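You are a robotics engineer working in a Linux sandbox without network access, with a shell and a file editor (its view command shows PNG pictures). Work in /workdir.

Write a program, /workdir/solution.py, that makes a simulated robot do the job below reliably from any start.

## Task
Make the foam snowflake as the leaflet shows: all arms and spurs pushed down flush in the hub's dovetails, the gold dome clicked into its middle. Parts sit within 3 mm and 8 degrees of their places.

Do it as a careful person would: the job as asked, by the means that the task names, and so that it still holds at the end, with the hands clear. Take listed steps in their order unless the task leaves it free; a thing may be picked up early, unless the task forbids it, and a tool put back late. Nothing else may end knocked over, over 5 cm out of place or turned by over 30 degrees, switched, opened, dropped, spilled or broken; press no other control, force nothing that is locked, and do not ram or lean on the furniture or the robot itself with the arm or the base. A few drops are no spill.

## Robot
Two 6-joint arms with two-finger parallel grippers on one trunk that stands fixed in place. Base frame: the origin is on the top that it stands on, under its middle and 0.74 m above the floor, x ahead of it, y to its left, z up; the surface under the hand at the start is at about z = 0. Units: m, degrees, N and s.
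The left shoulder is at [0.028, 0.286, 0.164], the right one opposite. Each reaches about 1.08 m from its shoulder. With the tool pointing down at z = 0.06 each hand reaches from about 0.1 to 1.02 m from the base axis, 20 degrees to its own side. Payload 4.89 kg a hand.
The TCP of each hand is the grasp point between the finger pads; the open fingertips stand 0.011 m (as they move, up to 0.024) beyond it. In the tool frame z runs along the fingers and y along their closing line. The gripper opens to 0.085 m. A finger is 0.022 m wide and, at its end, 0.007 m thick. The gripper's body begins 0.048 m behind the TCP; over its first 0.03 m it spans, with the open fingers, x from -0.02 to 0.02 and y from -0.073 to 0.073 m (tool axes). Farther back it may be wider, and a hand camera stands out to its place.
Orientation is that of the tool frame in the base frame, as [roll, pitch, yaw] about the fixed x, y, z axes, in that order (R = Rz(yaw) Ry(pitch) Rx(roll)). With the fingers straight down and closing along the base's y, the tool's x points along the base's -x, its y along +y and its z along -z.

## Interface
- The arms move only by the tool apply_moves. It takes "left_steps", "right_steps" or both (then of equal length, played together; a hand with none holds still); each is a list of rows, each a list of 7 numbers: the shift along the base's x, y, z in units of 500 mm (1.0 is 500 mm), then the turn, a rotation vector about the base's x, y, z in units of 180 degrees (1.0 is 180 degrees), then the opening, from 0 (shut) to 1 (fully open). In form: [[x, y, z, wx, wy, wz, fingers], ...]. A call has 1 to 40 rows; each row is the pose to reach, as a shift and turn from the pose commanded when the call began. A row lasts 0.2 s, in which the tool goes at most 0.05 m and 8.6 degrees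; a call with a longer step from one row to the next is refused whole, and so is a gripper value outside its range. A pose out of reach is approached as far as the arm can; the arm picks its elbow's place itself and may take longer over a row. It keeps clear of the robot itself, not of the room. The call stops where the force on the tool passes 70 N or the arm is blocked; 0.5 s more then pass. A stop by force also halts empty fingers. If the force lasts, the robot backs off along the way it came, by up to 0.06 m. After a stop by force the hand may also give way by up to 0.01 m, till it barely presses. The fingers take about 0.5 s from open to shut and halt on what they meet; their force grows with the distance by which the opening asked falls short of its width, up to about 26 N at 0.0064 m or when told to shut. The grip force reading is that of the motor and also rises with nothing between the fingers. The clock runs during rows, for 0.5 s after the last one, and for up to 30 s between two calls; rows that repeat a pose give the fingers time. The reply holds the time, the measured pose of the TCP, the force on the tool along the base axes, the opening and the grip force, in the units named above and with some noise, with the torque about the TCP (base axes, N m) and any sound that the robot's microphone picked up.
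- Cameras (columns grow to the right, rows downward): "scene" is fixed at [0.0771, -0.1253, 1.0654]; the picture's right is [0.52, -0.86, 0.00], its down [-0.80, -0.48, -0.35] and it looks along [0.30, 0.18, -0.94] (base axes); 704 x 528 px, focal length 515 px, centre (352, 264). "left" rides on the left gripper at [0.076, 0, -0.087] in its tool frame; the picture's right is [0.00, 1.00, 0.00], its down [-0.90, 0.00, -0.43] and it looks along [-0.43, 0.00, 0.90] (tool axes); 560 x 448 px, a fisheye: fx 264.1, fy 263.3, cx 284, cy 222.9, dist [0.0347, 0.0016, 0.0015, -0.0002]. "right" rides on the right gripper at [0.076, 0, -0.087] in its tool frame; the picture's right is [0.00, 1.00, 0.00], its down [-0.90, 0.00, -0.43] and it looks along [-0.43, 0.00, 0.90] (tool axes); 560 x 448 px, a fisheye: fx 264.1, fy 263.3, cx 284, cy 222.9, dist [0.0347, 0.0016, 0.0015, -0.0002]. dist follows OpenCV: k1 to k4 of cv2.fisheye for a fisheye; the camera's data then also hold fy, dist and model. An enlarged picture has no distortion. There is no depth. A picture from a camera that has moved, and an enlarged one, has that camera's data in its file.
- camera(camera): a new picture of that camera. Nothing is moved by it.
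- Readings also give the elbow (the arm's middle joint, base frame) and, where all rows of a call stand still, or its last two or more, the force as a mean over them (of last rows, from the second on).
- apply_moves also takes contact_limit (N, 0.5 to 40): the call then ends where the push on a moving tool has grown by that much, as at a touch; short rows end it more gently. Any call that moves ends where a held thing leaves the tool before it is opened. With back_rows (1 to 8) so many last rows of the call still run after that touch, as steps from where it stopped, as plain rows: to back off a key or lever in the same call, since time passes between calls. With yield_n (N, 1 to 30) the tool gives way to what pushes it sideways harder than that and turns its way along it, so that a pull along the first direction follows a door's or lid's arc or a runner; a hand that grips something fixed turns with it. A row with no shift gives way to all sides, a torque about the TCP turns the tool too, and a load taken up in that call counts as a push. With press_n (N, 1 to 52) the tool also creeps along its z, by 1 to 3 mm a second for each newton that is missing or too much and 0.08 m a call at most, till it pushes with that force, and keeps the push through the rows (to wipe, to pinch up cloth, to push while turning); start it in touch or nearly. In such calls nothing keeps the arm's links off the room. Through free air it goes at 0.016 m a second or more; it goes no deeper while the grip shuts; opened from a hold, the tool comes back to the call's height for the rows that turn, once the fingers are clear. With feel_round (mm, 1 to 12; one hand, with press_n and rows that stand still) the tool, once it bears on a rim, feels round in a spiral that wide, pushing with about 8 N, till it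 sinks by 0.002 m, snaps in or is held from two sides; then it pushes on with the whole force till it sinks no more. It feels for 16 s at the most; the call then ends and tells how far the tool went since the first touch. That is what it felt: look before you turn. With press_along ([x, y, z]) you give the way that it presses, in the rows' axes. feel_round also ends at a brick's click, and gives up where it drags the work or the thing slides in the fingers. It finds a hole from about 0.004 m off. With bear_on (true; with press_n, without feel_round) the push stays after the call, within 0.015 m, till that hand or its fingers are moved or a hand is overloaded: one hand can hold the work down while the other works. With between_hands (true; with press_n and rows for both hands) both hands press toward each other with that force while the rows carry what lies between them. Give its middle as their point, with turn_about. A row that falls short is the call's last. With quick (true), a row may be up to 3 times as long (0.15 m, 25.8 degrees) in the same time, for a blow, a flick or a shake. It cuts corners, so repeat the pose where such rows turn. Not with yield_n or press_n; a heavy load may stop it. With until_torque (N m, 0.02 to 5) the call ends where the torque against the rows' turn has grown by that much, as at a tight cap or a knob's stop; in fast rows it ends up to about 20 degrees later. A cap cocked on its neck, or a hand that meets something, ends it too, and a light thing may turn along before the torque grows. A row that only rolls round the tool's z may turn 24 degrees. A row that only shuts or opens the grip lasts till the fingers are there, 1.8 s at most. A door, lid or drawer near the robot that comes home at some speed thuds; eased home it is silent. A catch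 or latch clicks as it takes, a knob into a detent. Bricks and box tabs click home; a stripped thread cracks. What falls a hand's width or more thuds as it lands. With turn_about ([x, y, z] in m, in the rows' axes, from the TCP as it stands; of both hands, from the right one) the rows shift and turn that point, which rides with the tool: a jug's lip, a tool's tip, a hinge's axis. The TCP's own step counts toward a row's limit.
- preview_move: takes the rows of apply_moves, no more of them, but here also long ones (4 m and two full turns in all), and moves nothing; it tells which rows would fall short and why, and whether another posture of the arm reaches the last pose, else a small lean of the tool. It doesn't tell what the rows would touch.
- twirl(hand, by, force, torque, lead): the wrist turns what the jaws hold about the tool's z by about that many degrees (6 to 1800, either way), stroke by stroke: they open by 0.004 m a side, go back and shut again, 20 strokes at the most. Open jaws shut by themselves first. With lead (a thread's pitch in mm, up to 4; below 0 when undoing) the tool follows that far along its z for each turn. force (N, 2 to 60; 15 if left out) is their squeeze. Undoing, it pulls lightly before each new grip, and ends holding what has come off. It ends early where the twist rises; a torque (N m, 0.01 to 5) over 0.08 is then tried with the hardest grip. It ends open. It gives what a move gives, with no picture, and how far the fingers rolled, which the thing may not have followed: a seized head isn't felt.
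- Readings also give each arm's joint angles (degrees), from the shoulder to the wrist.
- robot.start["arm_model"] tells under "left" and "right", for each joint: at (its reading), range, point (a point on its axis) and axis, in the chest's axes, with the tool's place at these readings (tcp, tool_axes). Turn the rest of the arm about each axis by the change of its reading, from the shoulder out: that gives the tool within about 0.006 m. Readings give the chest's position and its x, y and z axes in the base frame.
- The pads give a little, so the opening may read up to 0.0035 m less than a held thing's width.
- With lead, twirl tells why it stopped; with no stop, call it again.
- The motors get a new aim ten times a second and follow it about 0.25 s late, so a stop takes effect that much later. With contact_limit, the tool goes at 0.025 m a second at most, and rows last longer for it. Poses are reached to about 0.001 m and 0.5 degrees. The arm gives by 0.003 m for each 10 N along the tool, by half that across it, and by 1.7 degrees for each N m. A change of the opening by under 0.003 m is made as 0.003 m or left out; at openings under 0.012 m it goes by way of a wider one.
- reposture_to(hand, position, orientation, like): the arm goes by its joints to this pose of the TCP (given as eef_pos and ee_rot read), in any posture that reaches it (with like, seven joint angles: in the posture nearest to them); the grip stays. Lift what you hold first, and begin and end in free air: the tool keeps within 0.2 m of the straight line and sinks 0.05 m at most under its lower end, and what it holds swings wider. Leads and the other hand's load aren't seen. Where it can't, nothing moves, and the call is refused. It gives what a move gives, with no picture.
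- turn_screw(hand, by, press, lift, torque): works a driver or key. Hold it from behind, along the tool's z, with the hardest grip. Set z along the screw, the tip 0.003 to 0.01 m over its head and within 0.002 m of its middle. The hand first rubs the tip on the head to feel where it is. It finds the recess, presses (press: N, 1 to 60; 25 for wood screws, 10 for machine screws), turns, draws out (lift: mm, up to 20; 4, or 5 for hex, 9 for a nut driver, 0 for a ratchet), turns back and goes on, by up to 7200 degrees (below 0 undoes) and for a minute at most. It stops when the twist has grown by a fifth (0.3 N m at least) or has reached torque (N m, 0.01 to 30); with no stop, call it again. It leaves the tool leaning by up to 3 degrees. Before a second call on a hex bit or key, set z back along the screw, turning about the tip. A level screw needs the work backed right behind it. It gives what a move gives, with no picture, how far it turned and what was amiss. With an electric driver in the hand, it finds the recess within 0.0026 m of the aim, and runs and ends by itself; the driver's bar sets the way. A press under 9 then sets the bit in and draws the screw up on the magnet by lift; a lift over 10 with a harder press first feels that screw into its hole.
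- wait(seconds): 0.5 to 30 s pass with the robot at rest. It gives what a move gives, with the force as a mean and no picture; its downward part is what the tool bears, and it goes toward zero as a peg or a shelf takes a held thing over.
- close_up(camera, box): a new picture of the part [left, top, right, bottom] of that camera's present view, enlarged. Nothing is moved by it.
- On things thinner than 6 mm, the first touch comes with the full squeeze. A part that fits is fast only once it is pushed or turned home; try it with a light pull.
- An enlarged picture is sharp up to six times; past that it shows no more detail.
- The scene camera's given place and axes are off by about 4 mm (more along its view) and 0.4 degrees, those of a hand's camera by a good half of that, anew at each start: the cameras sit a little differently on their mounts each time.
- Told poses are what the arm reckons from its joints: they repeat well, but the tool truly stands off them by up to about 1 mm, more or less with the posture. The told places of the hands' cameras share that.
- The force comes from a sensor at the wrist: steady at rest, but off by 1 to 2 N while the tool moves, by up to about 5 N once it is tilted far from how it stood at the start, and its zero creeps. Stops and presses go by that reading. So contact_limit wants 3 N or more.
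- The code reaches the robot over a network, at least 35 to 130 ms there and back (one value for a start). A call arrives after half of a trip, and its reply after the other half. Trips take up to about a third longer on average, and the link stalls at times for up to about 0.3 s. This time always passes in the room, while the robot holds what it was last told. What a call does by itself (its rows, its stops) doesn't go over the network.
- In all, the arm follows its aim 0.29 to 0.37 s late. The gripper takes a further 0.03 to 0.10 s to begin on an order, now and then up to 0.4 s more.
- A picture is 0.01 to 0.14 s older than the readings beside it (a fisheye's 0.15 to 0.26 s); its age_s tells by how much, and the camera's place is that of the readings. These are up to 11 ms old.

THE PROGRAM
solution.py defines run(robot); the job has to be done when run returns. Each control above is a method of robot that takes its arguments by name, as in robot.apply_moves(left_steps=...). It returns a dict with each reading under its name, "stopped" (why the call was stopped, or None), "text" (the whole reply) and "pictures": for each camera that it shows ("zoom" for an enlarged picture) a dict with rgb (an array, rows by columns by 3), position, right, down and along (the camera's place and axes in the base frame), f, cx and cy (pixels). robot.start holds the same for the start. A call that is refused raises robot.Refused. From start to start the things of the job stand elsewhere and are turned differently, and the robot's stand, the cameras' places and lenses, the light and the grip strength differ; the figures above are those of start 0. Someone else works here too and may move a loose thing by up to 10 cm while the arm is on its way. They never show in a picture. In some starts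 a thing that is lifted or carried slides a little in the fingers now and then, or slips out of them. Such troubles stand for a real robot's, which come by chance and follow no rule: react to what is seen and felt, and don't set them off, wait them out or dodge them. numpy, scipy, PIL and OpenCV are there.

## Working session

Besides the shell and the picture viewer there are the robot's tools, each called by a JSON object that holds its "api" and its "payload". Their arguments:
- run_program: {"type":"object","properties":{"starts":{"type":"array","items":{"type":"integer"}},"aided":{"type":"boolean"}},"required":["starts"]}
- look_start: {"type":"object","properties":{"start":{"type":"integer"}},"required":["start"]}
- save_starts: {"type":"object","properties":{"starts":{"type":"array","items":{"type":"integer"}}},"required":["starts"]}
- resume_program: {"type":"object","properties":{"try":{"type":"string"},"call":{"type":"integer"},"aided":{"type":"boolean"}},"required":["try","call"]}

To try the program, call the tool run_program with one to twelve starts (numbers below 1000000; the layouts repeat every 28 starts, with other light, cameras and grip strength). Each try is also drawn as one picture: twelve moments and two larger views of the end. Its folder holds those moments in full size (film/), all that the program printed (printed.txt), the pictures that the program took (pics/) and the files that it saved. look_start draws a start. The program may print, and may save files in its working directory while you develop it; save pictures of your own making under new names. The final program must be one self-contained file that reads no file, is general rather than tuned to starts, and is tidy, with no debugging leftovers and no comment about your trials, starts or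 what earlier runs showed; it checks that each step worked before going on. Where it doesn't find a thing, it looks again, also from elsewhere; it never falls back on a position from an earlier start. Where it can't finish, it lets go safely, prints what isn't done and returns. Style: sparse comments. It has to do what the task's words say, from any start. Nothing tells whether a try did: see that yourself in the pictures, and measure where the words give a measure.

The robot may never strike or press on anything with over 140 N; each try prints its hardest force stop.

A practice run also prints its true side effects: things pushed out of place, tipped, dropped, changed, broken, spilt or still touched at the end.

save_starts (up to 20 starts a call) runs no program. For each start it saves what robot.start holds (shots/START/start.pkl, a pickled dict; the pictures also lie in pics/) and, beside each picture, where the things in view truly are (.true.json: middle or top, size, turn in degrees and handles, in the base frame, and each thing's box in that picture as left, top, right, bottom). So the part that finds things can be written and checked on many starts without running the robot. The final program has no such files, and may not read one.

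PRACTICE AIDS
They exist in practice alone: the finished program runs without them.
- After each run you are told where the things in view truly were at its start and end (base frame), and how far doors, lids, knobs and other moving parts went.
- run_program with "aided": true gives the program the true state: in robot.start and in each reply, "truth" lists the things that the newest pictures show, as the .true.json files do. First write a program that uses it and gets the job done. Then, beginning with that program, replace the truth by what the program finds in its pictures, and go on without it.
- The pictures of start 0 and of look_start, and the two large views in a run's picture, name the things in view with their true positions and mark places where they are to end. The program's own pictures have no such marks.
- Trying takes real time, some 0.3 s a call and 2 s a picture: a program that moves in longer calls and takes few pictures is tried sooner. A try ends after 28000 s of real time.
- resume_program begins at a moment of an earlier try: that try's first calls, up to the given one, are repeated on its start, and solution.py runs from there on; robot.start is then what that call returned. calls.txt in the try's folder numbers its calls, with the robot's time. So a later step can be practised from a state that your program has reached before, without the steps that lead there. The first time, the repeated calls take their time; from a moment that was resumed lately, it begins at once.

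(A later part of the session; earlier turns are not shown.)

```bash
cd /workdir && cat src/f_job.py
```

```text
# ---------------------------------------------------------------- the job

COARSE, FINE = (5, 3, 1.5, 0.7, 0.3), (2, 1, 0.5, 0.3)
HUB_SPREAD = spread(10, [3, 3, 10])

# Places to look from: x, y to the hand's own side of the hub, z, and the hand's turn to that side.
LOOKOUTS = [(0.29, 0.08, 0.24, 0), (0.33, 0.32, 0.24, 0), (0.49, 0.28, 0.26, 0)]
MORE_LOOKOUTS = [(0.26, 0.0, 0.2, -50), (0.33, 0.2, 0.18, -30), (0.35, 0.48, 0.22, 30), (0.42, 0.12, 0.25, 110),
                 (0.5, 0.42, 0.24, 120)]


@dataclass
class Load:
    part: Part
    grasp: Grasp
    held: np.ndarray  # the part's pose in the tool frame


def in_slot(error, height=16 * MM, lean=10):
    """Is a part that is so far off its seated pose in its slot, if perhaps not down?"""
    return np.linalg.norm(error[:2, 3]) < 3 * MM and -4 * MM < error[2, 3] < height and tilt(error) < lean


class Job:
    def __init__(self, robot):
        self.robot = robot
        readings = dict(robot.wait(seconds=0.5))
        self.hands = [Hand(robot, name, readings) for name in ("right", "left")]
        self.active = None
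        self.world = World()
        self.planner = Planner(self.world, self.hands)
        self.home = set()
        self.doubtful = []

    # ------------------------------------------------------------ getting about

    def travel(self, hand, goal, opening=None, rest=3):
        wide = max(hand.gap, hand.opening if opening is None else opening)
        hand.go(self.planner.route(hand, hand.at, goal, wide, hand.load and (hand.load.part, hand.load.held)), opening, rest)

    def park(self, hand):
        goal = shift(0.35, 0.6 * hand.side, 0.34) @ FLIP
        if gap_between(hand.at, goal)[0] > 0.02:
            self.travel(hand, goal, rest=0)

    def use(self, hand):
        for other in self.hands:
            if other is not hand:
                self.park(other)
        self.active = hand

    def visit(self, hand, goal, opening):
        """Goes to a place to look from, if the arm can."""
        self.use(hand)
        if not (hand.reaches(goal) and self.world.room(hand, goal, opening) > 8 * MM
                and hand.can_follow(self.planner.route(hand, hand.at, goal, opening))):
            return False
        self.travel(hand, goal, opening)
        return True

    def lookouts(self, hand, places):
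        middle = 0.05 if self.world.kit is None else self.world.kit[1, 3]
        for x, y, z, yaw in places:
            if self.visit(hand, level(x, middle + y * hand.side, z, yaw * hand.side) @ FLIP, 0):
                yield hand.picture()

    # ------------------------------------------------------------ looking

    def fit_hub(self, view, reaches=FINE, others=()):
        world = self.world
        at, quality = fit(view, SHAPES["hub"], world.hub, reaches, (world.hub, HUB_SPREAD), [*world.placed(), *others])
        log("   hub", pp(at), tr("hub", at), "%.2f" % quality)  #D
        if quality > 0.45:
            world.hub = at
        return quality > 0.45

    def spot_hub(self, hand, wide):
        world, shape = self.world, SHAPES["hub"]
        if world.hub is not None and self.fit_hub(hand.close_up(apply(world.hub, shape.hull)), COARSE):
            return True
        facing = 0 if world.hub is None else heading(world.hub)
        for x, y, _ in TopView(wide, world.leaflet()).bright_discs():
            guesses = [level(x, y, BOARD + THICK / 2, facing + yaw) for yaw in range(-30, 30, 4)]
            found = search(wide, shape, guesses, 25, 3)
            if found and found[0][0] > 0.3:
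                view = hand.close_up(apply(found[0][1], shape.hull))
                at, quality = max((fit(view, shape, at, COARSE, (at, HUB_SPREAD)) for _, at in found), key=lambda r: r[1])
                log("hub found", pp(at), "%.2f %.2f" % (found[0][0], quality))  #D
                if quality > 0.45:
                    world.hub = at
                    if world.kit is None:
                        world.kit = level(*at[:2, 3], 0, heading(at))
                    return True
        return False

    def find_hub(self):
        for hand in self.hands:
            for wide in self.lookouts(hand, [(0.36, 0.06, 0.24, 0), *MORE_LOOKOUTS[:2], (0.42, -0.05, 0.3, 0)]):
                if self.spot_hub(hand, wide):
                    return
        raise Setback("the hub is not to be seen")

    def calibrate(self, hand):
        """Finds how the camera sits from two opposite looks at the hub."""
        seen = []
        for yaw in (-70, 110):
            goal = level(*self.world.hub[:2, 3], 0.12, -yaw * hand.side) @ shift(0.035) @ FLIP
            if not self.visit(hand, goal, FULL_OPENING):
                return
            view = hand.close_up(apply(self.world.hub, SHAPES["hub"].hull))
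            if not self.fit_hub(view, COARSE):
                raise Setback("the hub is not where it was")
            seen.append(self.world.hub[:3, 3])
        centre = np.r_[np.mean(seen, axis=0)[:2], BOARD + THICK / 2]
        error = view.at[:3, :3].T @ (centre - seen[-1])
        log("mount", hand.name, error * 1000)  #D
        if np.linalg.norm(error) < 9 * MM:
            hand.mount, hand.calibrated = shift(*error), True
            self.world.hub = moved_to(self.world.hub, centre)

    def seat_error(self, view, slot, reaches):
        """Where the part in a slot is, in the frame that it should have, and how well it was seen."""
        world, shape, seat = self.world, SHAPES[kind_of(slot)], self.world.seat(slot)
        others = [(SHAPES["hub"], world.hub), *world.placed(slot)]
        prior = seat, spread([1, 1, 4], 0.5 if slot == DOME_SLOT else 3)
        results = []
        for rise in (0, 5 * MM, 11 * MM):
            results.append(fit(view, shape, seat @ shift(z=rise), reaches, prior, others))
            if results[-1][1] > 0.8:
                break
        at, quality = max(results, key=lambda result: result[1])
        log("   seat", slot, pp(inv(seat) @ at), tr(kind_of(slot), at) if quality > 0.5 else "", "%.2f" % quality)  #D
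        return inv(seat) @ at, quality

    def review_slots(self, hand, wide):
        """Notes which slots hold a part, and which of those parts are not down."""
        world = self.world
        for slot in range(13):
            shape, seat = SHAPES[kind_of(slot)], world.seat(slot)
            if slot not in world.seated and self.seat_error(wide, slot, FINE)[1] < 0.4:
                continue
            error, quality = self.seat_error(hand.close_up(apply(seat, shape.hull)), slot, FINE)
            if quality > (0.4 if slot in world.seated else 0.7) and in_slot(error):
                world.seated.add(slot)
                if error[2, 3] > 2.5 * MM:
                    self.home.discard(slot)
            else:
                world.seated.discard(slot)
                self.home.discard(slot)

    def review(self):
        for search_first in (self.world.hub is None, True):
            if search_first:
                self.find_hub()
            hand = self.active
            if self.visit(hand, shift(*self.world.hub[:2, 3], 0.25) @ shift(0.05) @ FLIP, FULL_OPENING):
                wide = hand.picture()
                if self.spot_hub(hand, wide):
                    return self.review_slots(hand, wide)
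        raise Setback("the hub is not to be seen from above")

    def identify(self, hand, wide, kind, spot, reach=35):
        """Looks closely for a part of this kind near the spot, and notes it."""
        world, shape = self.world, SHAPES[kind]
        known = world.near(spot, 0.12)
        best, quality, view = None, 0, None
        for leaning in (False, True):
            found = [at for score, at in search(wide, shape, ways_to_lie(kind, spot, leaning), reach, 6, known) if score > 0.25]
            if not found:
                continue
            if view is None or not view.inside(view.project(apply(found[0], shape.hull))).all():
                view = hand.close_up(apply(found[0], shape.middle) + Box((-50, -50, -10), (50, 50, 10)).hull * (1 if kind == "arm" else 0.7))
            for guess in found:
                prior = guess, spread(15, 0.5 if kind == "dome" and not leaning else 25)
                at, score = fit(view, shape, guess, COARSE, prior)
                if score > quality + 0.05 * leaning and self.is_plausible(kind, at) and colour_fits(view, kind, at):
                    best, quality = world.settled(kind, at, view.eye), score
            if quality > 0.8:
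                break
        log("identify", kind, spot * 1000, "%.2f" % quality, "" if best is None else pp(best @ shift(*shape.middle)) + tr(kind, best))  #D
        if quality > 0.75:
            world.loose.append(Part(kind, best))
        elif quality > 0.55:
            self.doubtful.append((quality, Part(kind, best)))

    def is_plausible(self, kind, at):
        world, shape = self.world, SHAPES[kind]
        overlap = distances(apply(at, shape.hull), world.things()) < -2 * MM
        duplicate = any(np.linalg.norm(apply(at, shape.middle) - apply(where, other.middle)) < 14 * MM
                        for other, where in world.things() if other is shape)
        return -8 * MM < world.height_over_ground(shape, at) < 35 * MM and overlap.mean() < 0.15 and not duplicate

    def missing(self):
        return [kind for kind in SLOTS
                if len(self.world.free_slots(kind)) > sum(part.kind == kind for part in self.world.loose)]

    def scan(self, hand, wide):
        world = self.world
        for _ in range(2):
            count = len(world.loose)
            for kind, spot in TopView(wide, world.things() + world.leaflet()).blobs():
                x, y, _ = apply(inv(world.kit), spot)
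                off_robot = min(np.linalg.norm(spot - other.base) for other in self.hands) > 0.085 and spot[0] > -0.02
                if kind in self.missing() and off_robot and x < 0.38 and abs(y) < 0.58:
                    self.identify(hand, wide, kind, spot)
            if len(world.loose) == count:
                break

    def scan_flake(self, hand, wide):
        """Looks for parts that lie on or against the flake, where their colour does not stand out."""
        for kind in self.missing():
            for x, y in [(0, 0), *(0.08 * turn("z", a)[:2, 0] for a in range(0, 360, 60))]:
                if kind in self.missing():
                    self.identify(hand, wide, kind, apply(self.world.hub, [x, y, 15 * MM]), 48)

    def survey(self):
        """Finds the hub, what is in it, and all loose parts."""
        world = self.world
        world.loose, self.doubtful = [], []
        self.review()
        for hand in self.hands:
            if not hand.calibrated:
                self.calibrate(hand)
        for places in (LOOKOUTS, MORE_LOOKOUTS):
            for hand in sorted(self.hands, key=lambda hand: hand is not self.active):
                for place in places:
                    for wide in self.lookouts(hand, [place] if self.missing() else []):
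                        self.scan(hand, wide)
                        if place is MORE_LOOKOUTS[0]:
                            self.scan_flake(hand, wide)
        for _, part in sorted(self.doubtful, key=lambda item: -item[0]):
            if part.kind in self.missing() and self.is_plausible(part.kind, part.at):
                log("note doubtful", part.kind)  #D
                world.loose.append(part)
        log("survey", sorted(world.seated), [p.kind for p in world.loose], "missing", self.missing())  #D

    def look_again(self, hand, part):
        """Updates a loose part's pose from close by."""
        view = hand.close_up(apply(part.at, part.shape.hull))
        view.blockers += self.world.leaflet()
        prior = part.at, spread(8, 0.5 if part.kind == "dome" and tilt(part.at) < 3 else 10)
        at, quality = fit(view, part.shape, part.at, COARSE, prior, self.world.near(part.middle, 0.05, part))
        log("   again", part.kind, pp(inv(part.at) @ at), tr(part.kind, at), "%.2f" % quality)  #D
        if quality > 0.65:
            part.at = self.world.settled(part.kind, at, view.eye)
            return
        self.world.loose.remove(part)
        wide = hand.picture()
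        self.identify(hand, wide, part.kind, part.middle)
        self.scan(hand, wide)
        if part.kind in self.missing():
            raise Setback(f"the {part.kind} is not where it was")

    def look_at_load(self, hand, slot):
        """Measures the held part and the hub in one picture."""
        world, load = self.world, hand.load
        part, guess = load.part, hand.at @ load.held
        shape = part.shape if part.kind == "dome" else part.shape.squashed(min((hand.gap + 0.2 * MM) / load.grasp.width, 1))
        hub = SHAPES["hub"].hull if slot == DOME_SLOT else apply(turn("z", 30 * slot), [[0, -0.04, 0.01], [0, 0.04, 0.01]])
        view = hand.close_up(np.r_[apply(guess, shape.hull[shape.hull[:, 0] < 45 * MM]), apply(world.hub, hub)])
        loose = spread([4, 1, 4], [0.7, 4, 0.7]) if part.kind != "dome" else spread(4, 1)
        others = [(SHAPES["hub"], world.hub)]
        at, quality = fit(view, shape, guess, (3, *FINE), (guess, loose), others)
        if quality < 0.7:
            pivot = inv(load.held) @ shift(z=10 * MM)
            turned = [guess @ pivot @ turn("y", angle) @ inv(pivot) for angle in range(-30, 31, 6)]
            found = search(view, shape, turned, 14, 5, world.near(guess[:3, 3], 0.05, part))
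            for _, start in found:
                other, score = fit(view, shape, start, COARSE, (start, loose * 2), others)
                if score > quality + 0.15:
                    at, quality = other, score
        log("   load", pp(inv(guess) @ at), tr(part.kind, at), "%.2f" % quality)  #D
        if quality < 0.45:
            raise Setback(f"the {part.kind} is not to be seen in the fingers")
        # Depth rests on the width of squashed foam, so a change of it counts only where the picture shows a slide.
        change, sight = at[:3, 3] - guess[:3, 3], unit(at[:3, 3] - view.eye)
        if abs(change @ sight) < 3.5 * MM and abs(change @ unit(np.cross(sight, at[:3, 1]))) < 1.3 * MM:
            at = shift(*(-sight * (change @ sight))) @ at
        load.held = inv(hand.at) @ at
        if not (self.fit_hub(view, (3, *FINE), [(shape, at)]) or self.fit_hub(view, (8, *COARSE), [(shape, at)])):
            raise Setback("the hub is not where it was")

    # ------------------------------------------------------------ handling

    def take(self, hand, part, grasp):
        tool = grasp.on(part)
        hand.go([backed(tool, 30 * MM)], grasp.opening, rest=0)
        stopped = hand.follow([tool], step=5 * MM, limit=5)
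        if stopped or gap_between(hand.at, tool)[0] > 3 * MM:
            raise Setback("the fingers met something on their way down")
        hand.grip(0)
        if not 0.4 * grasp.width < hand.gap < grasp.width + 3 * MM:
            hand.grip(grasp.opening)
            raise Setback(f"the {part.kind} is not between the fingers")
        held = inv(hand.at) @ part.at @ grasp.skew
        nominal = inv(grasp.tool)
        hand.load = Load(part, grasp, moved_to(nominal, [held[0, 3], nominal[1, 3], held[2, 3]]))
        hand.go([shift(z=15 * MM) @ hand.aim, lifted(hand.aim)])
        self.check_load(hand)

    @staticmethod
    def check_load(hand):
        if hand.gap < 0.4 * hand.load.grasp.width:
            raise Setback(f"the {hand.load.part.kind} slipped out of the fingers")

    def release(self, hand):
        """Opens a little and draws the fingers off the part."""
        hand.grip(hand.load.grasp.width + RELEASE)
        self.world.loose = [part for part in self.world.loose if part is not hand.load.part]
        hand.load = None
        hand.follow([backed(hand.aim, 35 * MM)], step=15 * MM, rest=0)
        hand.grip(max(hand.opening, 50 * MM))

    def put_down(self, hand, goal):
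        load = hand.load
        tool = goal @ inv(load.held)
        self.travel(hand, lifted(tool), rest=0)
        self.check_load(hand)
        hand.follow([shift(z=15 * MM) @ tool, tool], step=4 * MM, limit=4)
        self.release(hand)
        self.world.loose.append(self.planner.landing(load.part, load.grasp, goal))

    def line_up(self, hand, slot, target):
        """Brings the held part to a pose given in the hub's frame, by what the camera shows."""
        for _ in range(4):
            hand.go([self.world.hub @ target @ inv(hand.load.held)], rest=2)
            self.check_load(hand)
            self.look_at_load(hand, slot)
            error = untwist(inv(self.world.hub @ target) @ hand.aim @ hand.load.held)
            log("   error", error * [1e3, 1e3, 1e3, 57.3, 57.3, 57.3])  #D
            if (np.abs(error) < spread([0.8, 0.6, 1.2], 1.5)).all():
                return

    def insert(self, hand, slot, goal):
        world, load = self.world, hand.load
        seat, depth = inv(world.hub) @ goal, Dome.PEG if slot == DOME_SLOT else THICK

        def tool(height, nudge=0.0):
            return world.hub @ seat @ shift(nudge, 0, height) @ inv(load.held)

        self.travel(hand, tool(depth + 30 * MM), rest=0)
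        for nudge in np.array([0, 0.5, -0.4]) * MM:
            self.check_load(hand)
            hand.go([tool(depth + 14 * MM)], rest=2)
            self.look_at_load(hand, slot)
            short = next((h for h in np.arange(0, 7, 1.5) * MM
                          if world.room(hand, tool(h), load.grasp.width + RELEASE, load.part) > 0), None)
            if short is None or not hand.reaches(tool(short)):
                raise Setback(f"the {load.part.kind} has slid too far in the fingers")
            self.line_up(hand, slot, seat @ shift(nudge, 0, depth + 2 * MM))
            free = hand.force[2]
            hand.follow([tool(depth + 1.5 * MM, nudge), tool(depth - 3.5 * MM, nudge)], step=1.2 * MM, rest=2, limit=12)
            if hand.force[2] - free < 2.5 and (inv(tool(depth)) @ hand.at)[2, 3] > 2 * MM:
                break
        else:
            raise Setback(f"the {load.part.kind} does not enter the hub")
        hand.follow([tool(short + (0.5 if slot == DOME_SLOT else -0.6) * MM)], step=2.5 * MM, rest=2, limit=8)
        self.check_load(hand)
        self.look_at_load(hand, slot)
        error = inv(world.hub @ seat) @ hand.at @ load.held
        log("   in", pp(error))  #D
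        if not in_slot(error, depth - 4 * MM, 15):
            raise Setback(f"the {load.part.kind} has not gone into the hub")
        self.release(hand)
        world.seated.add(slot)

    def press(self, hand, slot, force):
        """Pushes the part in a slot down with the fingertips, which the hub stops where it is flush."""
        top = Dome.SKIRT + Dome.CAP if slot == DOME_SLOT else THICK / 2
        spot = apply(self.world.seat(slot), [0, 0, top + fingertip(0)])
        tool = level(*spot, heading(hand.at) + 180) @ FLIP
        hand.go([shift(z=30 * MM) @ tool], 6 * MM * (kind_of(slot) == "arm"), rest=2)
        hand.follow([shift(z=-14 * MM) @ tool], step=2 * MM, limit=force)
        hand.follow([shift(z=40 * MM) @ tool], rest=0)
        hand.grip(50 * MM)

    def stand_over(self, slot):
        """The hand that now hovers where it sees the slot."""
        seat = self.world.seat(slot)
        if self.active and np.linalg.norm((self.active.at[:3, 3] - apply(seat, [0.02, 0, 0.05]))) < 0.035:
            return self.active
        for hand, yaw in itertools.product(self.planner.hands_for(seat[:3, 3]), (0, 40, -40)):
            if self.visit(hand, seat @ turn("z", yaw) @ shift(0.02, 0, 0.06) @ FLIP, 50 * MM):
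                return hand
        raise Setback("no hand gets over the hub")

    def finish(self, slot):
        """Sees to it that a part that is in its slot is flush, and that the dome has clicked."""
        hand, shape = self.stand_over(slot), SHAPES[kind_of(slot)]
        latched = slot != DOME_SLOT or "snap" in hand.heard
        for force in (18, 28, 36, None):
            seat = self.world.seat(slot)
            view = hand.close_up(np.r_[apply(seat, shape.hull), apply(self.world.hub, SHAPES["hub"].hull)])
            if not self.fit_hub(view):
                raise Setback("the hub is not where it was")
            error, quality = self.seat_error(view, slot, FINE)
            if quality < 0.5 or not in_slot(error):
                break
            proud = (apply(error, shape.middle) - shape.middle)[2]
            if latched and ((proud < 1.5 * MM and tilt(error) < 5) or (force != 18 and proud < 2.4 * MM and tilt(error) < 7)):
                self.home.add(slot)
                return
            if force:
                self.press(hand, slot, force + 6 * (slot == DOME_SLOT))
                latched = latched or "snap" in hand.heard or force > 30
        self.world.seated.discard(slot)
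        raise Setback(f"the {kind_of(slot)} does not sit in the hub")

    def let_go(self, hand):
        """Sets down whatever the hand holds, and gets the hand clear."""
        hand.follow([backed(hand.at, max(2 * MM, 0.085 - hand.at[2, 3]))], step=15 * MM)
        load = hand.load
        if load and hand.gap > 3 * MM:
            here = apply(hand.at @ load.held, load.part.shape.middle)
            for goal in itertools.islice(self.planner.free_places(hand, load.part, load.grasp, here), 0, 60, 5):
                try:
                    if hand.can_follow(self.planner.route(hand, hand.at, goal @ inv(load.held), hand.gap)):
                        return self.put_down(hand, goal)
                except Setback:
                    if hand.gap < 3 * MM:
                        break
            else:
                hand.follow([moved_to(hand.at, [*hand.at[:2, 3], 0.03])], step=3 * MM, limit=3)
                return self.release(hand)
        hand.load = None

    # ------------------------------------------------------------ the order of work

    def is_workable(self, plan):
        hand, grasp = plan.hand, plan.grasp
        self.use(hand)
        pick, place = grasp.on(plan.part), plan.goal @ grasp.tool
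        try:
            there = self.planner.route(hand, hand.at, backed(pick, HOVER), max(grasp.opening, LOOK_OPENING))
            across = self.planner.route(hand, lifted(pick), lifted(place), grasp.width, (plan.part, inv(grasp.tool)))
        except Setback:
            return False
        return hand.can_follow(there[::-3][::-1] + [pick] + across[::-3][::-1] + [place, backed(place, 35 * MM)])

    def step(self, kind):
        plan = next(filter(self.is_workable, self.planner.plans(kind, self.active)), None)
        if plan is None:
            raise Setback(f"no {kind} is to be had")
        hand, part, grasp = plan.hand, plan.part, plan.grasp
        log("PLAN", hand.name, part.kind, pp(part.at @ shift(*part.shape.middle)), "slot", plan.slot, "lean %.0f" % (180 - tilt(grasp.on(part))), "roll", grasp.roll, "w %.0f skew %.0f" % (grasp.width * 1000, gap_between(np.eye(4), grasp.skew)[1]), "" if plan.slot is not None else pp(plan.goal))  #D
        before = part.at
        self.travel(hand, backed(grasp.on(part), HOVER), max(grasp.opening, LOOK_OPENING))
        self.look_again(hand, part)
        distance, angle = gap_between(before, part.at)
        if part not in self.world.loose or distance > 10 * MM or angle > 12 or not self.planner.can_take(hand, part, grasp, 0):
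            return
        self.take(hand, part, grasp)
        if plan.slot is None:
            self.put_down(hand, plan.goal)
        else:
            hand.heard = ""
            self.insert(hand, plan.slot, plan.goal)

    def build(self):
        world, known, setbacks = self.world, False, 0
        for _ in range(90):
            if _ == 50: return  #D
            try:
                if not known:
                    self.survey()
                    known = True
                if world.seated - self.home:
                    self.finish(min(world.seated - self.home))
                elif world.next_kind():
                    self.step(world.next_kind())
                else:
                    self.review()
                    if len(self.home) == 13:
                        return
                    known = world.next_kind() is None
            except (Setback, self.robot.Refused) as why:
                print(f"Looking again: {why}.")
                log("SETBACK", why)  #D
                known, setbacks = False, setbacks + 1
                if self.active:
                    self.let_go(self.active)
                if setbacks == 15:
                    return
                if setbacks == 6: return  #D

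    def leave(self):
        for hand in self.hands:
            if hand.load:
                self.let_go(hand)
        for hand in sorted(self.hands, key=lambda hand: hand is not self.active):
            self.park(hand)


def run(robot):
    job = Job(robot)
    try:
        job.build()
    finally:
        undone = {kind: sum(slot not in job.home for slot in slots) for kind, slots in SLOTS.items()}
        if any(undone.values()):
            print("Not done, still to be seated:", ", ".join(f"{count} {kind}" for kind, count in undone.items() if count))
        else:
            print("The snowflake is complete.")
        job.leave()
```

```bash
cd /workdir && cat src/e_plan.py && cat dev/build.py dev/dbg.py dev/sum.py dev/sub.py dev/lib.py
```

```text
# ---------------------------------------------------------------- planning

HOVER, LOOK_OPENING = 60 * MM, 45 * MM
TRAVEL_HEIGHTS = (0.095, 0.14, 0.2, 0.27, 0.34)
WIDTH = {"spur": 16 * MM, "arm": 17.7 * MM, "dome": 43 * MM}
SPUR_LENGTH = 54 * MM
RELEASE = 8 * MM


@dataclass
class Grasp:
    tool: np.ndarray  # in the part's frame, once the fingers are shut
    width: float
    opening: float
    roll: float = 0  # about the part's length, when it is put down
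    skew: np.ndarray = field(default_factory=lambda: np.eye(4))  # how the fingers turn the part as they shut

    def on(self, part):
        return part.at @ self.skew @ self.tool


@dataclass
class Plan:
    hand: Hand
    part: Part
    grasp: Grasp
    goal: np.ndarray
    slot: int = None


def lifted(tool):
    return shift(z=15 * MM) @ backed(tool, 35 * MM)


def pinch(frame, width, slack, roll=0):
    """A grasp that comes down the frame's z, closes along its y, and has the fingertips at its origin."""
    return Grasp(frame @ shift(z=fingertip(width - 4 * MM)) @ FLIP, width, width + slack * MM, roll)


def leaning_pinch(x, z, yaw, pitch, askew, width, slack, base=np.eye(4), roll=0):
    """Like pinch, leaning so that the pads' lower corner stays at the height z."""
    z += 11 * abs(np.sin(np.radians(pitch))) + (width / MM / 2 + slack / 2 + 7) * abs(np.sin(np.radians(askew))) / 2
    return pinch(base @ shift(x * MM, 0, z * MM) @ turn("ZYX", (yaw, pitch, askew)), width, slack, roll)


@functools.lru_cache(maxsize=None)
def fitting_grasps(kind):
    """Grasps from which the camera sees the part's tail or peg go in."""
    if kind == "dome":
        return [leaning_pinch(0, 3, yaw, 0, 0, WIDTH[kind], slack) for slack in (18, 9) for yaw in range(0, 360, 15)]
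    places = {"spur": (18, 22), "arm": (20, 22)}[kind]
    return [leaning_pinch(x, z, 0, 0, 0, WIDTH[kind], slack) for z in (-7, -3) for slack in (14, 9) for x in places]


# End-to-end grasps of a spur on its side, which lay it flat as the hand leans over.
TURNING_GRASPS = [pinch(shift(13 * MM) @ turn("XZY", (-90, 90 * way, 25)) @ shift(-5 * MM, 0, -3.8 * MM),
                        SPUR_LENGTH, 14, roll if way < 0 else 180 - roll)
                  for roll in (10, 22) for way in (-1, 1)]


@functools.lru_cache(maxsize=None)
def ranked_grasps(kind, on_side):
    """All grasps that can take a part elsewhere, each with a measure of its risk."""
    places = {"spur": (18, 10, 24), "arm": (20, 10, 0), "dome": [0]}[kind]
    yaws = range(0, 360, 30) if kind == "dome" else (0, 180)
    width, low, base, roll = WIDTH[kind], 3 if kind == "dome" else -7, np.eye(4), 0
    if on_side:
        width, low, base, roll = THICK, -5, turn("x", -90), 90 if kind == "spur" else 55
    pitches, ranked = range(-48, 49, 12), []
    for x, up, yaw, pitch, askew, slack in itertools.product(places, (0, 4), yaws, pitches, range(-24, 25, 8), (14, 9)):
        risk = 10 * places.index(x) + 4 * up + abs(pitch) + 4 * abs(askew) - 2 * slack
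        ranked.append((risk, leaning_pinch(x, low + up, yaw, pitch, askew, width, slack, base, roll)))
    if kind != "dome":
        for x, yaw, pitch, skew in itertools.product(places[:2], yaws, pitches, (-30, -15, 15, 30)):
            grasp = leaning_pinch(x, low, yaw, pitch, 0, width, 12 + abs(skew) / 2, base, roll)
            grasp.skew = base @ shift(x * MM) @ turn("z", skew) @ shift(-x * MM) @ inv(base)
            ranked.append((10 * places.index(x) + abs(pitch) + 1.5 * abs(skew) - 20, grasp))
    if kind == "spur":
        for yaw, pitch in itertools.product((-90, 90), pitches):
            ranked.append((abs(pitch), leaning_pinch(13, low - on_side, yaw, pitch, 0, SPUR_LENGTH, 14, base, roll)))
    return ranked


def moving_grasps(part):
    ranked = sorted(ranked_grasps(part.kind, part.on_side), key=lambda item: item[0] - tilt(item[1].on(part)) / 2)
    return (TURNING_GRASPS if part.on_side and part.kind == "spur" else []) + [grasp for _, grasp in ranked]


class Planner:
    def __init__(self, world, hands):
        self.world, self.hands = world, hands

    def hands_for(self, point):
        return sorted(self.hands, key=lambda hand: np.linalg.norm(point - hand.base))

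    def can_take(self, hand, part, grasp, margin=1.5 * MM):
        tool = grasp.on(part)
        return (all(hand.reaches(at, max(grasp.opening, LOOK_OPENING)) for at in (tool, backed(tool, HOVER), lifted(tool)))
                and self.world.room(hand, tool, grasp.width, part) > margin
                and all(self.world.room(hand, backed(tool, back), grasp.opening) > margin
                        for back in (0, 12 * MM, 25 * MM, HOVER)))

    def can_leave(self, hand, part, grasp, goal):
        tool = goal @ grasp.tool
        return (hand.reaches(tool, grasp.opening) and hand.reaches(lifted(tool), grasp.opening)
                and self.world.room(hand, tool, grasp.width + RELEASE, part) > 1.5 * MM)

    def lies_free(self, part):
        others = self.world.near(part.middle, 0.06, part)
        return not others or distances(apply(shift(z=12 * MM) @ part.at, part.shape.hull), others).min() > -2 * MM

    def in_the_way(self, slot, without=None):
        """The loose parts that lie where this slot's part, or the fingers that bring it, have to go."""
        kind = kind_of(slot)
        grasp = fitting_grasps(kind)[0]
        fingers = apply(grasp.tool, finger_points(round((grasp.width + RELEASE) / MM)))
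        pts = apply(self.world.seat(slot), np.r_[SHAPES[kind].hull, fingers])
        return [part for part in self.world.loose
                if part is not without and distances(pts, [(part.shape, part.at)]).min() < 4 * MM]

    def serves(self, hand, slot):
        return slot == DOME_SLOT or hand.reaches(self.world.seat(slot) @ shift(20 * MM) @ FLIP)

    def fittings(self, hand, part):
        """Ways for this hand to put the part straight into the hub."""
        grasps = (grasp for grasp in fitting_grasps(part.kind) if not part.on_side and self.can_take(hand, part, grasp))
        for grasp in itertools.islice(grasps, 3):
            start = hand.posture(grasp.on(part))[5]
            goals = [(slot, self.world.seat(slot) @ turn("z", yaw)) for slot in self.world.free_slots(part.kind)
                     for yaw in (range(0, 360, 30) if slot == DOME_SLOT else [0])]
            goals.sort(key=lambda goal: (sum(self.serves(h, goal[0]) for h in self.hands),
                                         abs(hand.posture(goal[1] @ grasp.tool)[5] - start)))
            for slot, goal in goals:
                if self.can_leave(hand, part, grasp, goal) and not self.in_the_way(slot, part):
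                    yield Plan(hand, part, grasp, goal, slot)

    def is_handy(self, part):
        """Can some hand go on with a part that lies like this?"""
        slots = self.world.free_slots(part.kind)
        grasps = TURNING_GRASPS if part.on_side else fitting_grasps(part.kind)[:24 if part.kind == "dome" else 1]
        return any(self.can_take(hand, part, grasp, 2 * MM) for grasp in grasps for hand in self.hands
                   if part.on_side or not slots or any(self.serves(hand, slot) for slot in slots))

    def free_places(self, hand, part, grasp, near):
        """Poses to put a part down in, on the board and outside the flake."""
        world = self.world
        spots = np.array(list(itertools.product(np.arange(-0.12, 0.2, 0.02), np.arange(-0.37, 0.38, 0.02), [0.022])))
        spots = apply(world.kit, spots)
        others = [*world.things(part), (DOME_HOLDER, world.kit), *world.leaflet()]
        edges = np.concatenate([apply(at, shape.hull[::3]) for shape, at in others])
        space = np.array([np.linalg.norm(edges - spot, axis=1).min() for spot in spots])
        space = np.minimum(space, np.linalg.norm(spots - world.hub[:3, 3], axis=1) - FLAKE_RADIUS)
        cost = np.linalg.norm(spots - near, axis=1) - 5 * np.minimum(space, 0.08)
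        for spot in [spots[i] for i in np.argsort(cost) if space[i] > 30 * MM][:120]:
            for yaw in range(0, 360, 30):
                at = level(*spot, yaw) @ turn("x", grasp.roll) @ shift(*-part.shape.middle)
                tips = apply(at @ grasp.tool, finger_points(round(grasp.width / MM)))
                at = shift(z=BOARD - min(apply(at, part.shape.hull)[:, 2].min(), tips[:, 2].min() - 2 * MM)) @ at
                pts = apply(at, part.shape.hull)
                if (world.over_board(pts, 5 * MM).all()
                        and np.linalg.norm(pts - world.hub[:3, 3], axis=1).min() > FLAKE_RADIUS + 5 * MM
                        and self.can_leave(hand, part, grasp, at) and distances(pts, others).min() > 12 * MM):
                    yield at

    def removals(self, part):
        """Ways to put a part where it can be taken properly."""
        grasps = moving_grasps(part)
        for hand in self.hands_for(part.middle):
            for grasp in itertools.islice((g for g in grasps if self.can_take(hand, part, g)), 60):
                places = self.free_places(hand, part, grasp, part.middle)
                handy = (at for at in places if self.is_handy(self.landing(part, grasp, at)))
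                for at in itertools.islice(handy, 1):
                    yield Plan(hand, part, grasp, at)

    @staticmethod
    def landing(part, grasp, at):
        """The part as it will lie when let go in this pose."""
        if grasp.roll == 90 or part.kind == "dome":
            return Part(part.kind, at, part.moves + 1)
        return Part(part.kind, level(*at[:2, 3], BOARD + THICK / 2, heading(at)), part.moves + 1)

    def plans(self, kind, active):
        """What could be done next, the best first."""
        world = self.world
        loose = [part for part in world.loose if self.lies_free(part)]
        blocking = [part for slot in world.free_slots(kind) for part in self.in_the_way(slot)]
        wanted = sorted((part for part in loose if part.kind == kind),
                        key=lambda part: (part not in blocking, self.hands_for(part.middle)[0] is not active,
                                          np.linalg.norm(part.middle - world.hub[:3, 3])))
        for choice in (0, 1):
            for part in wanted:
                yield from itertools.islice(self.fittings(self.hands_for(part.middle)[choice], part), 3)
        neighbours = [part for part in loose for other in world.loose
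                      if other.kind == kind and np.linalg.norm(part.middle - other.middle) < 0.1]
        for part in sorted(dict.fromkeys(blocking + wanted + neighbours),
                           key=lambda part: part.moves + 2.5 * (part not in blocking + wanted)):
            if part in loose:
                yield from itertools.islice(self.removals(part), 25)

    def route(self, hand, start, goal, opening, load=None):
        """The lowest way between two poses that is clear for the hand and for its load, a part with its pose in the hand."""
        part, held = load or (None, None)
        obstacles = self.world.fixtures() + self.world.things(part)

        def clear(at):
            return (self.world.room(hand, at, opening, part) > 8 * MM and hand.self_room(at, opening) > 45 * MM
                    and (not load or distances(apply(at @ held, part.shape.hull), obstacles).min() > 10 * MM))

        for height in TRAVEL_HEIGHTS:
            up, over = (backed(at, max(height - at[2, 3], 0) / max(-at[2, 2], 0.5)) for at in (start, goal))
            sweep = hand.sweep(up, over)
            if all(map(clear, sweep[:-1])):
                rise = [up, up] if up[2, 3] > start[2, 3] + 5 * MM else []
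                return rise + sweep + ([over, goal] if over[2, 3] > goal[2, 3] else [])
        raise Setback("there is no free way for the hand")
import sys,glob,re
final='final' in sys.argv
extra=[a for a in sys.argv[1:] if a.endswith('.py')]
src=''.join(open(f).read() for f in sorted(glob.glob('/workdir/src/*.py')))
if final:
    src=''.join(l for l in src.splitlines(True) if not l.rstrip().endswith('#D'))
else:
    src+='\n'+open('/workdir/dev/dbg.py').read()+''.join('\n'+open(f).read() for f in extra)
open('/workdir/solution.py','w').write(src)
compile(src,'solution.py','exec'); print(len(src.splitlines()),'lines')
import pickle, time
np.set_printoptions(precision=2, suppress=True, linewidth=200)
LOG = open('log.txt', 'w', buffering=1)
_n = [0]; _t0 = time.time(); _rt = [0]; KEEP = [True]
def log(*a): print('%4.0f' % _rt[0], *a, file=LOG)
def pp(m): return f"{m[:3,3]*1000} rpy {Rotation.from_matrix(m[:3,:3]).as_euler('xyz',degrees=True)}"
def logmove(h, to, r):
    _rt[0] = r.get('t', 0)
    extra = [l for l in r['text'].split('\n') if l.startswith('heard')]
    log('   mv', h.name[0], h.at[:3, 3] * 1000, 'err', untwist(inv(to) @ h.at) * [1e3, 1e3, 1e3, 57.3, 57.3, 57.3], 'F', h.force, 'gap %.1f' % (h.gap * 1000), (r['stopped'] or '')[:90], *extra)
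def keep(h, pic):
    _n[0] += 1
    p = dict(pic); p['tool'] = h.at; p['gap'] = h.gap; p['mount'] = h.mount
    pickle.dump(p, open('p%03d.pkl' % _n[0], 'wb'))
    log('   pic', _n[0], h.name[0], pic['rgb'].shape[:2])
TRUTH = [[]]
class _Spy:
    def __init__(s, r): s._r = r
    def __getattr__(s, n):
        a = getattr(s._r, n)
        if n == 'Refused' or not callable(a): return a
        def f(**k):
            out = a(**k)
            if out.get('truth'): TRUTH[0] = out['truth']['things'] if isinstance(out['truth'], dict) else out['truth']
            return out
        return f
def tr(kind, at):
    c = [t for t in TRUTH[0] if t['name'].endswith(kind)]
    if not c: return ''
    m = apply(at, SHAPES[kind].middle if kind != 'dome' else [0, 0, .006])
    t = min(c, key=lambda t: np.linalg.norm(t['centre'] - m))
    return 'TRUE %s yaw %.0f tilt %.0f seen-true %s' % (np.array(t['centre']) * 1000, t['yaw'], t['tilt'], (m - t['centre']) * 1000)
_run = run
def run(robot): return _run(_Spy(robot))
import sys,re,glob
import numpy as np
def nums(s): return [float(x) for x in re.findall(r'-?\d+\.?\d*(?:e-?\d+)?',s)]
for d in sys.argv[1:]:
    L=open(d+'/log.txt').read().splitlines()
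    q={k:[] for k in('load','hub','again','identify')}; ev=[]; fmax=0; seats=[]
    for i,l in enumerate(L):
        w=l.split()
        if len(w)<2: continue
        if w[1] in('load','hub','again') and 'found' not in l: q[w[1]].append(float(w[-1]))
        if w[1]=='PLAN': ev.append(('%s%s%s'%(w[2][0],w[3][0].upper(),re.search(r'slot (\w+)',l).group(1).replace('None','>')+('F' if not ' roll 0 ' in l else ''))))
        if w[1]=='SETBACK': ev.append('\n   !!%s line %d: %s\n  '%(w[0],i+1,' '.join(w[2:])[:70]))
        if w[1]=='preview': ev.append('(pv)')
        if w[1]=='note': ev.append('{%s}'%' '.join(w[2:]))
        if w[1]=='survey' and not l.endswith('missing []'): ev.append('<missing %s>'%l.split('missing')[1])
        if w[1]=='mv':
            F=nums(re.search(r'F \[(.*?)\]',l).group(1)); fmax=max(fmax,np.linalg.norm(F))
            if 'stopped' in l: ev.append('*')
            if 'heard' in l: ev.append('~'+l.split('heard:')[1].strip())
    print(d.split('/')[-1],'t',L[-1].split()[0],'Fmax %.0f'%fmax,' '.join('%s %.2f/%.2f'%(k,min(v),np.median(v)) for k,v in q.items() if v)); print('  ',' '.join(ev))
def sub(f,*pairs):
    f='/workdir/src/'+f; s=open(f).read()
    for a,b in zip(pairs[::2],pairs[1::2]):
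        assert s.count(a)==1,(s.count(a),a)
        s=s.replace(a,b)
    open(f,'w').write(s)
import sys,glob,pickle,time,json
sys.path.insert(0,'/workdir/dev')
for _f in sorted(glob.glob('/workdir/src/*.py')): exec(compile(open(_f).read(),_f,'exec'))
from mont import mont
np.set_printoptions(precision=2,suppress=True,linewidth=160)
def L(f): return pickle.load(open(f,'rb'))
def draw(view,items,s=1,others=()):
    im=cv2.resize(view.rgb[:,:,::-1],None,fx=s,fy=s,interpolation=cv2.INTER_CUBIC)
    for k,(shape,at) in enumerate(items):
        o=[x for j,x in enumerate(items) if j!=k]+list(others)
        pts,t=view.visible_edges(shape,at,o)
        if len(pts)==0: continue
        uv,n,off,w=view.find_edges(at,pts,t,3)
        ok=((w>.1)&(abs(off)<1.3)).any(1)
        for p,g in zip(uv,ok): cv2.circle(im,tuple(np.round(((p+.5)*s-.5)*16).astype(int).tolist()),20,(0,200,0) if g else (0,0,255),-1,cv2.LINE_AA,4)
    return im
def pp(m): 
    return f"{m[:3,3]*1000} rpy {Rotation.from_matrix(m[:3,:3]).as_euler('xyz',degrees=True)}"
def log(*a): print(*a)
def keep(*a): pass
def load(d,n):
    p=L(f'{d}/p{n:03d}.pkl'); boxes=[*finger_boxes(max(round(p["gap"]/MM)-2,0)),PALM]
    return View(p,p['mount'],[(b,p['tool']) for b in boxes])
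```

```bash
cd /workdir && ls runs | tail -15 && sed -n 1,60p runs/018_start33/log.txt | cut -c1-220 && echo ------- && sed -n 1,50p runs/018_start32/log.txt | cut -c1-220
```

```text
015_start9
016_start25
017_start2
017_start25
017_start9
018_start28
018_start29
018_start31
018_start32
018_start33
018_start42
018_start44
018_start46
018_start49
018_start55
   5    mv l [349.5 600.1 339.8] err [0.5 0.1 0.2 0.2 0.  0.1] F [-0.4 -0.1 -0.2] gap 85.2 
   9    mv r [359.6 -10.3 240.1] err [ 0.4 -0.3 -0.1  0.1  0.1 -0. ] F [-0.1 -0.6  0. ] gap 0.0 
   9    pic 1 r (448, 560)
   9    pic 2 r (560, 560)
   9 hub found [376.01 -20.06  23.29] rpy [ 0.09  0.1  -0.11] 0.88 0.94
  11    mv r [425.8 -20.6 250.2] err [ 0.21 -0.54 -0.2   0.1   0.   -0.  ] F [-0.1  0.   0. ] gap 85.2 
  11    pic 3 r (448, 560)
  11    pic 4 r (560, 560)
  11    hub [376.18 -19.69  24.08] rpy [ 0.1   0.05 -0.1 ] TRUE [377. -20.  22.] yaw -90 tilt 0 seen-true [-0.82  0.31  2.08] 0.91
  11    seat 0 [-0.23 -0.13 -0.53] rpy [ 0.22 -0.44  0.21]  0.36
  11    seat 1 [-0.69 -0.04 -1.16] rpy [-0.04 -1.4   0.02]  0.09
  11    seat 2 [-0.3   0.03 -0.53] rpy [-0.08 -0.53  0.24]  0.14
  11    seat 3 [-0.81 -0.09 -1.06] rpy [ 0.12 -1.38 -0.34]  0.04
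  11    seat 4 [-0.29  0.14 -0.12] rpy [-0.32 -0.5  -0.26]  0.09
  11    seat 5 [-0.33 -0.09 -0.21] rpy [ 0.09 -0.56 -0.28]  0.05
  11    seat 6 [-0.11 -0.01  0.2 ] rpy [-0.46 -0.27  0.25]  0.40
  11    pic 5 r (560, 560)
  11    seat 6 [-0.27 -0.45 -1.54] rpy [-0.9  -0.64 -0.05]  0.21
  11    seat 7 [-0.22  0.03  0.42] rpy [-0.05 -0.73 -0.23]  0.06
  11    seat 8 [-0.15  0.07  0.03] rpy [-0.1  -0.29  0.07]  0.19
  11    seat 9 [-0.13 -0.06  0.11] rpy [ 0.2  -0.37 -0.3 ]  0.03
  11    seat 10 [-0.13 -0.02 -0.23] rpy [ 0.07 -0.25  0.09]  0.13
  11    seat 11 [-0.1  -0.02  0.92] rpy [ 0.48 -1.81  1.34]  0.11
  11    seat 12 [ 0.01 -0.    0.01] rpy [ 0. -0.  0.]  0.01
  15    mv r [387.8 -52.9 120.3] err [-0.18 -0.43 -0.3   0.2  -0.   -0.2 ] F [0.5 0.2 0.3] gap 85.2 
  15    pic 6 r (560, 560)
  15    hub [377.57 -19.57  23.6 ] rpy [ 0.18 -0.05 -0.11] TRUE [377. -20.  22.] yaw -90 tilt 0 seen-true [0.57 0.43 1.6 ] 0.94
  18    mv r [377.7 -20.9 120.1] err [ 0.73  0.56  0.06  0.09 -0.   -0.19] F [0.1 0.  0. ] gap 85.2 
  22    mv r [365.2  12.7 120.2] err [ 0.45  0.59 -0.2  -0.1   0.1   0.  ] F [0.3 0.  0. ] gap 85.2 
  22    pic 7 r (560, 560)
  22    hub [377.6  -21.61  23.56] rpy [-0.18  0.09 -0.1 ] TRUE [377. -20.  22.] yaw -90 tilt 0 seen-true [ 0.6  -1.61  1.56] 0.93
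  22 mount right [-0.34  0.2   1.82]
  27    mv r [ 349.7 -599.6  340. ] err [ 0.3  0.4  0.  -0.1 -0.2  0.2] F [0.2 0.2 0. ] gap 85.2 
  34    mv l [389.3  12.1 120.1] err [ 0.28  0.17 -0.1  -0.3  -0.1   0.1 ] F [ 0.   0.1 -0.2] gap 85.2 
  34    pic 8 l (448, 560)
  34    pic 9 l (560, 560)
  34    hub [374.19 -22.35  29.21] rpy [-0.22 -0.1  -0.  ] TRUE [377. -20.  22.] yaw -90 tilt 0 seen-true [-2.81 -2.35  7.21] 0.93
  37    mv l [377.8 -20.  120.4] err [-0.02  0.2  -0.35 -0.14 -0.05  0.24] F [ 0.2  0.6 -0.1] gap 85.2 
  41    mv l [361.5 -55.2 120.2] err [-0.21 -0.68 -0.2  -0.2  -0.    0.1 ] F [ 0.2  0.7 -0.2] gap 85.2 
  41    pic 10 l (560, 560)
  41    hub [375.81 -22.4   25.69] rpy [-1.81 -4.25  1.02] TRUE [377. -20.  22.] yaw -90 tilt 0 seen-true [-1.19 -2.4   3.69] 0.11
  41 SETBACK the hub is not where it was
  42    mv l [361.8 -55.3 122.3] err [ 0.01  0.32 -0.1   0.    0.    0.  ] F [ 0.3  0.4 -0.3] gap 85.2 
  46    mv l [424.5 -22.6 249.7] err [-0.31 -0.25  0.3   0.   -0.2   0.1 ] F [-0.4  0.1 -0.5] gap 85.2 
  46    pic 11 l (448, 560)
  46    pic 12 l (560, 560)
  46    hub [372.39 -18.81  29.78] rpy [-0.12  0.18  0.01] TRUE [377. -20.  22.] yaw -90 tilt 0 seen-true [-4.61  1.19  7.78] 0.89
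  46    seat 0 [-0.02 -0.06 -0.11] rpy [ 0.02 -0.06  0.39]  0.25
  46    seat 1 [-0.61 -0.09 -1.32] rpy [ 0.13 -1.04  0.25]  0.07
  46    seat 2 [-0.13  0.12 -0.32] rpy [-0.24 -0.25 -0.42]  0.13
  46    seat 3 [-0.27  0.01 -0.12] rpy [-0.1  -0.59 -0.8 ]  0.03
  46    seat 4 [-0.22 -0.05 -0.39] rpy [-0.13 -0.3  -0.61]  0.19
  46    seat 5 [-0.25  0.27  0.13] rpy [-0.41 -0.53  0.  ]  0.06
  46    seat 6 [-0.12  0.14 -0.05] rpy [ 0.01 -0.38 -0.24]  0.32
  46    seat 7 [-0.06  0.03  0.06] rpy [-0.11 -0.46  0.04]  0.07
  46    seat 8 [-0.01 -0.06  0.24] rpy [ 0.14 -0.08  0.06]  0.17
  46    seat 9 [-0.05 -0.24  0.15] rpy [ 0.45 -0.24  0.09]  0.03
  46    seat 10 [-0.03 -0.11 -0.1 ] rpy [ 0.13 -0.11  0.28]  0.09
  46    seat 11 [-0.09  0.15  1.1 ] rpy [ 0.38 -2.33  2.16]  0.15
  46    seat 12 [0.01 0.   0.01] rpy [-0.  0.  0.]  0.00
-------
   5    mv l [350.5 599.6 339.7] err [-0.5 -0.4  0.3 -0.1 -0.   0.1] F [0.2 0.9 0.1] gap 85.1 
   8    mv r [359.7 -10.  239.9] err [ 0.3 -0.   0.1 -0.1  0.1  0.1] F [-0.6 -1.3  0.9] gap 0.0 
   8    pic 1 r (448, 560)
   8    pic 2 r (560, 560)
   8 hub found [378.65  28.69  22.32] rpy [ 0.25 -0.33 -0.05] 0.84 0.90
  10    mv r [428.3  28.9 250.2] err [ 0.35  0.21 -0.2  -0.    0.    0.1 ] F [-0.4  0.2  0.4] gap 85.1 
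  10    pic 3 r (448, 560)
  10    pic 4 r (560, 560)
  10    hub [378.97  28.9   22.1 ] rpy [ 0.19 -0.31 -0.07] TRUE [377.  30.  22.] yaw -90 tilt 0 seen-true [ 1.97 -1.1   0.1 ] 0.89
  10    seat 0 [-0.13 -0.03 -0.39] rpy [ 0.04 -0.26  0.22]  0.37
  10    seat 1 [-0.24 -0.01 -0.77] rpy [-0.06 -0.5  -0.17]  0.10
  10    seat 2 [-0.09  0.36 -0.38] rpy [-0.54 -0.21 -0.1 ]  0.13
  10    seat 3 [-0.17  0.25 -0.78] rpy [-0.31 -0.21 -0.79]  0.18
  10    seat 4 [-0.18  0.3  -0.27] rpy [-0.44 -0.33 -0.38]  0.10
  10    seat 5 [-0.33 -0.09 -0.52] rpy [ 0.23 -0.15 -1.86]  0.18
  10    seat 6 [-0.16  0.06  0.29] rpy [-0.24 -0.31  0.68]  0.41
  10    pic 5 r (560, 560)
  10    seat 6 [ 0.7  -0.22  3.85] rpy [-1.74  2.5   0.2 ]  0.27
  10    seat 7 [-0.18  0.13 -0.24] rpy [ 0.75 -0.91  0.06]  0.13
  10    seat 8 [-0.28  0.48 -0.52] rpy [1.05 0.24 0.56]  0.16
  10    seat 9 [ 0.07 -0.5   0.27] rpy [-0.25 -0.35 -0.56]  0.09
  10    seat 10 [ 0.02 -0.33  0.11] rpy [ 0.51 -0.07 -0.31]  0.18
  10    seat 11 [-0.07 -0.04 -0.13] rpy [ 0.16 -0.23  0.61]  0.09
  10    seat 12 [ 0.  0. -0.] rpy [-0.  0.  0.]  0.00
  14    mv r [390.4  -4.3 120.4] err [-0.1  -0.61 -0.4  -0.3  -0.2  -0.2 ] F [0.  0.2 0.8] gap 85.1 
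  14    pic 6 r (560, 560)
  14    hub [376.56  28.69  21.87] rpy [-0.15 -0.22 -0.05] TRUE [377.  30.  22.] yaw -90 tilt 0 seen-true [-0.44 -1.31 -0.13] 0.92
  17    mv r [379.4  27.2 120.2] err [-0.06 -0.05  0.01 -0.19 -0.14  0.11] F [ 0.1 -0.5  0.5] gap 85.1 
  21    mv r [364.1  61.7 120. ] err [-0.27  0.42  0.   -0.    0.   -0.  ] F [-0.3 -0.1  0.2] gap 85.1 
  21    pic 7 r (560, 560)
  21    hub [378.72  30.72  21.78] rpy [ 0.22  0.28 -0.05] TRUE [377.  30.  22.] yaw -90 tilt 0 seen-true [ 1.72  0.72 -0.22] 0.93
  21 mount right [ 1.37 -0.43 -0.45]
  26    mv r [ 350.  -599.6  340. ] err [ 0.   0.4  0.  -0.2 -0.1 -0.2] F [0.  0.4 0.3] gap 85.1 
  34    mv l [389.4  62.6 119.7] err [ 0.07  0.2   0.3  -0.1   0.2  -0.1 ] F [-0.1  0.7  0.3] gap 85.1 
  34    pic 8 l (448, 560)
  34    pic 9 l (560, 560)
  34    hub [375.46  26.3   27.62] rpy [-0.13  0.03  0.19] TRUE [377.  30.  22.] yaw -90 tilt 0 seen-true [-1.54 -3.7   5.62] 0.92
  37    mv l [378.3  29.3 119.8] err [ 0.23 -0.24  0.04 -0.    0.14  0.04] F [-0.2  0.5  0.2] gap 85.1 
  41    mv l [363.3  -6.5 120.1] err [ 0.02 -0.21 -0.1   0.    0.1  -0.1 ] F [0.3 1.  0.3] gap 85.1 
  41    pic 10 l (560, 560)
  41    hub [375.09  27.59  23.82] rpy [-2.44 -3.54  1.02] TRUE [377.  30.  22.] yaw -90 tilt 0 seen-true [-1.91 -2.41  1.82] 0.12
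  41 SETBACK the hub is not where it was
  42    mv l [363.5  -6.5 122.1] err [ 0.07  0.19  0.    0.   -0.   -0.1 ] F [-0.3  0.7  0. ] gap 85.1 
  46    mv l [425.2  26.3 250.1] err [ 0.26 -0.   -0.1   0.   -0.1  -0.  ] F [-1.2  0.2 -0.4] gap 85.1 
  46    pic 11 l (448, 560)
  46    pic 12 l (560, 560)
  46    hub [372.49  29.32  27.85] rpy [-0.09  0.09  0.2 ] TRUE [377.  30.  22.] yaw -90 tilt 0 seen-true [-4.51 -0.68  5.85] 0.90
  46    seat 0 [-0.12 -0.12 -0.2 ] rpy [ 0.22 -0.22  0.31]  0.36
  46    seat 1 [-0.59 -0.03 -0.84] rpy [ 0.1  -1.35  0.18]  0.07
  46    seat 2 [-0.17  0.17 -0.48] rpy [-0.25 -0.31 -0.27]  0.16
```

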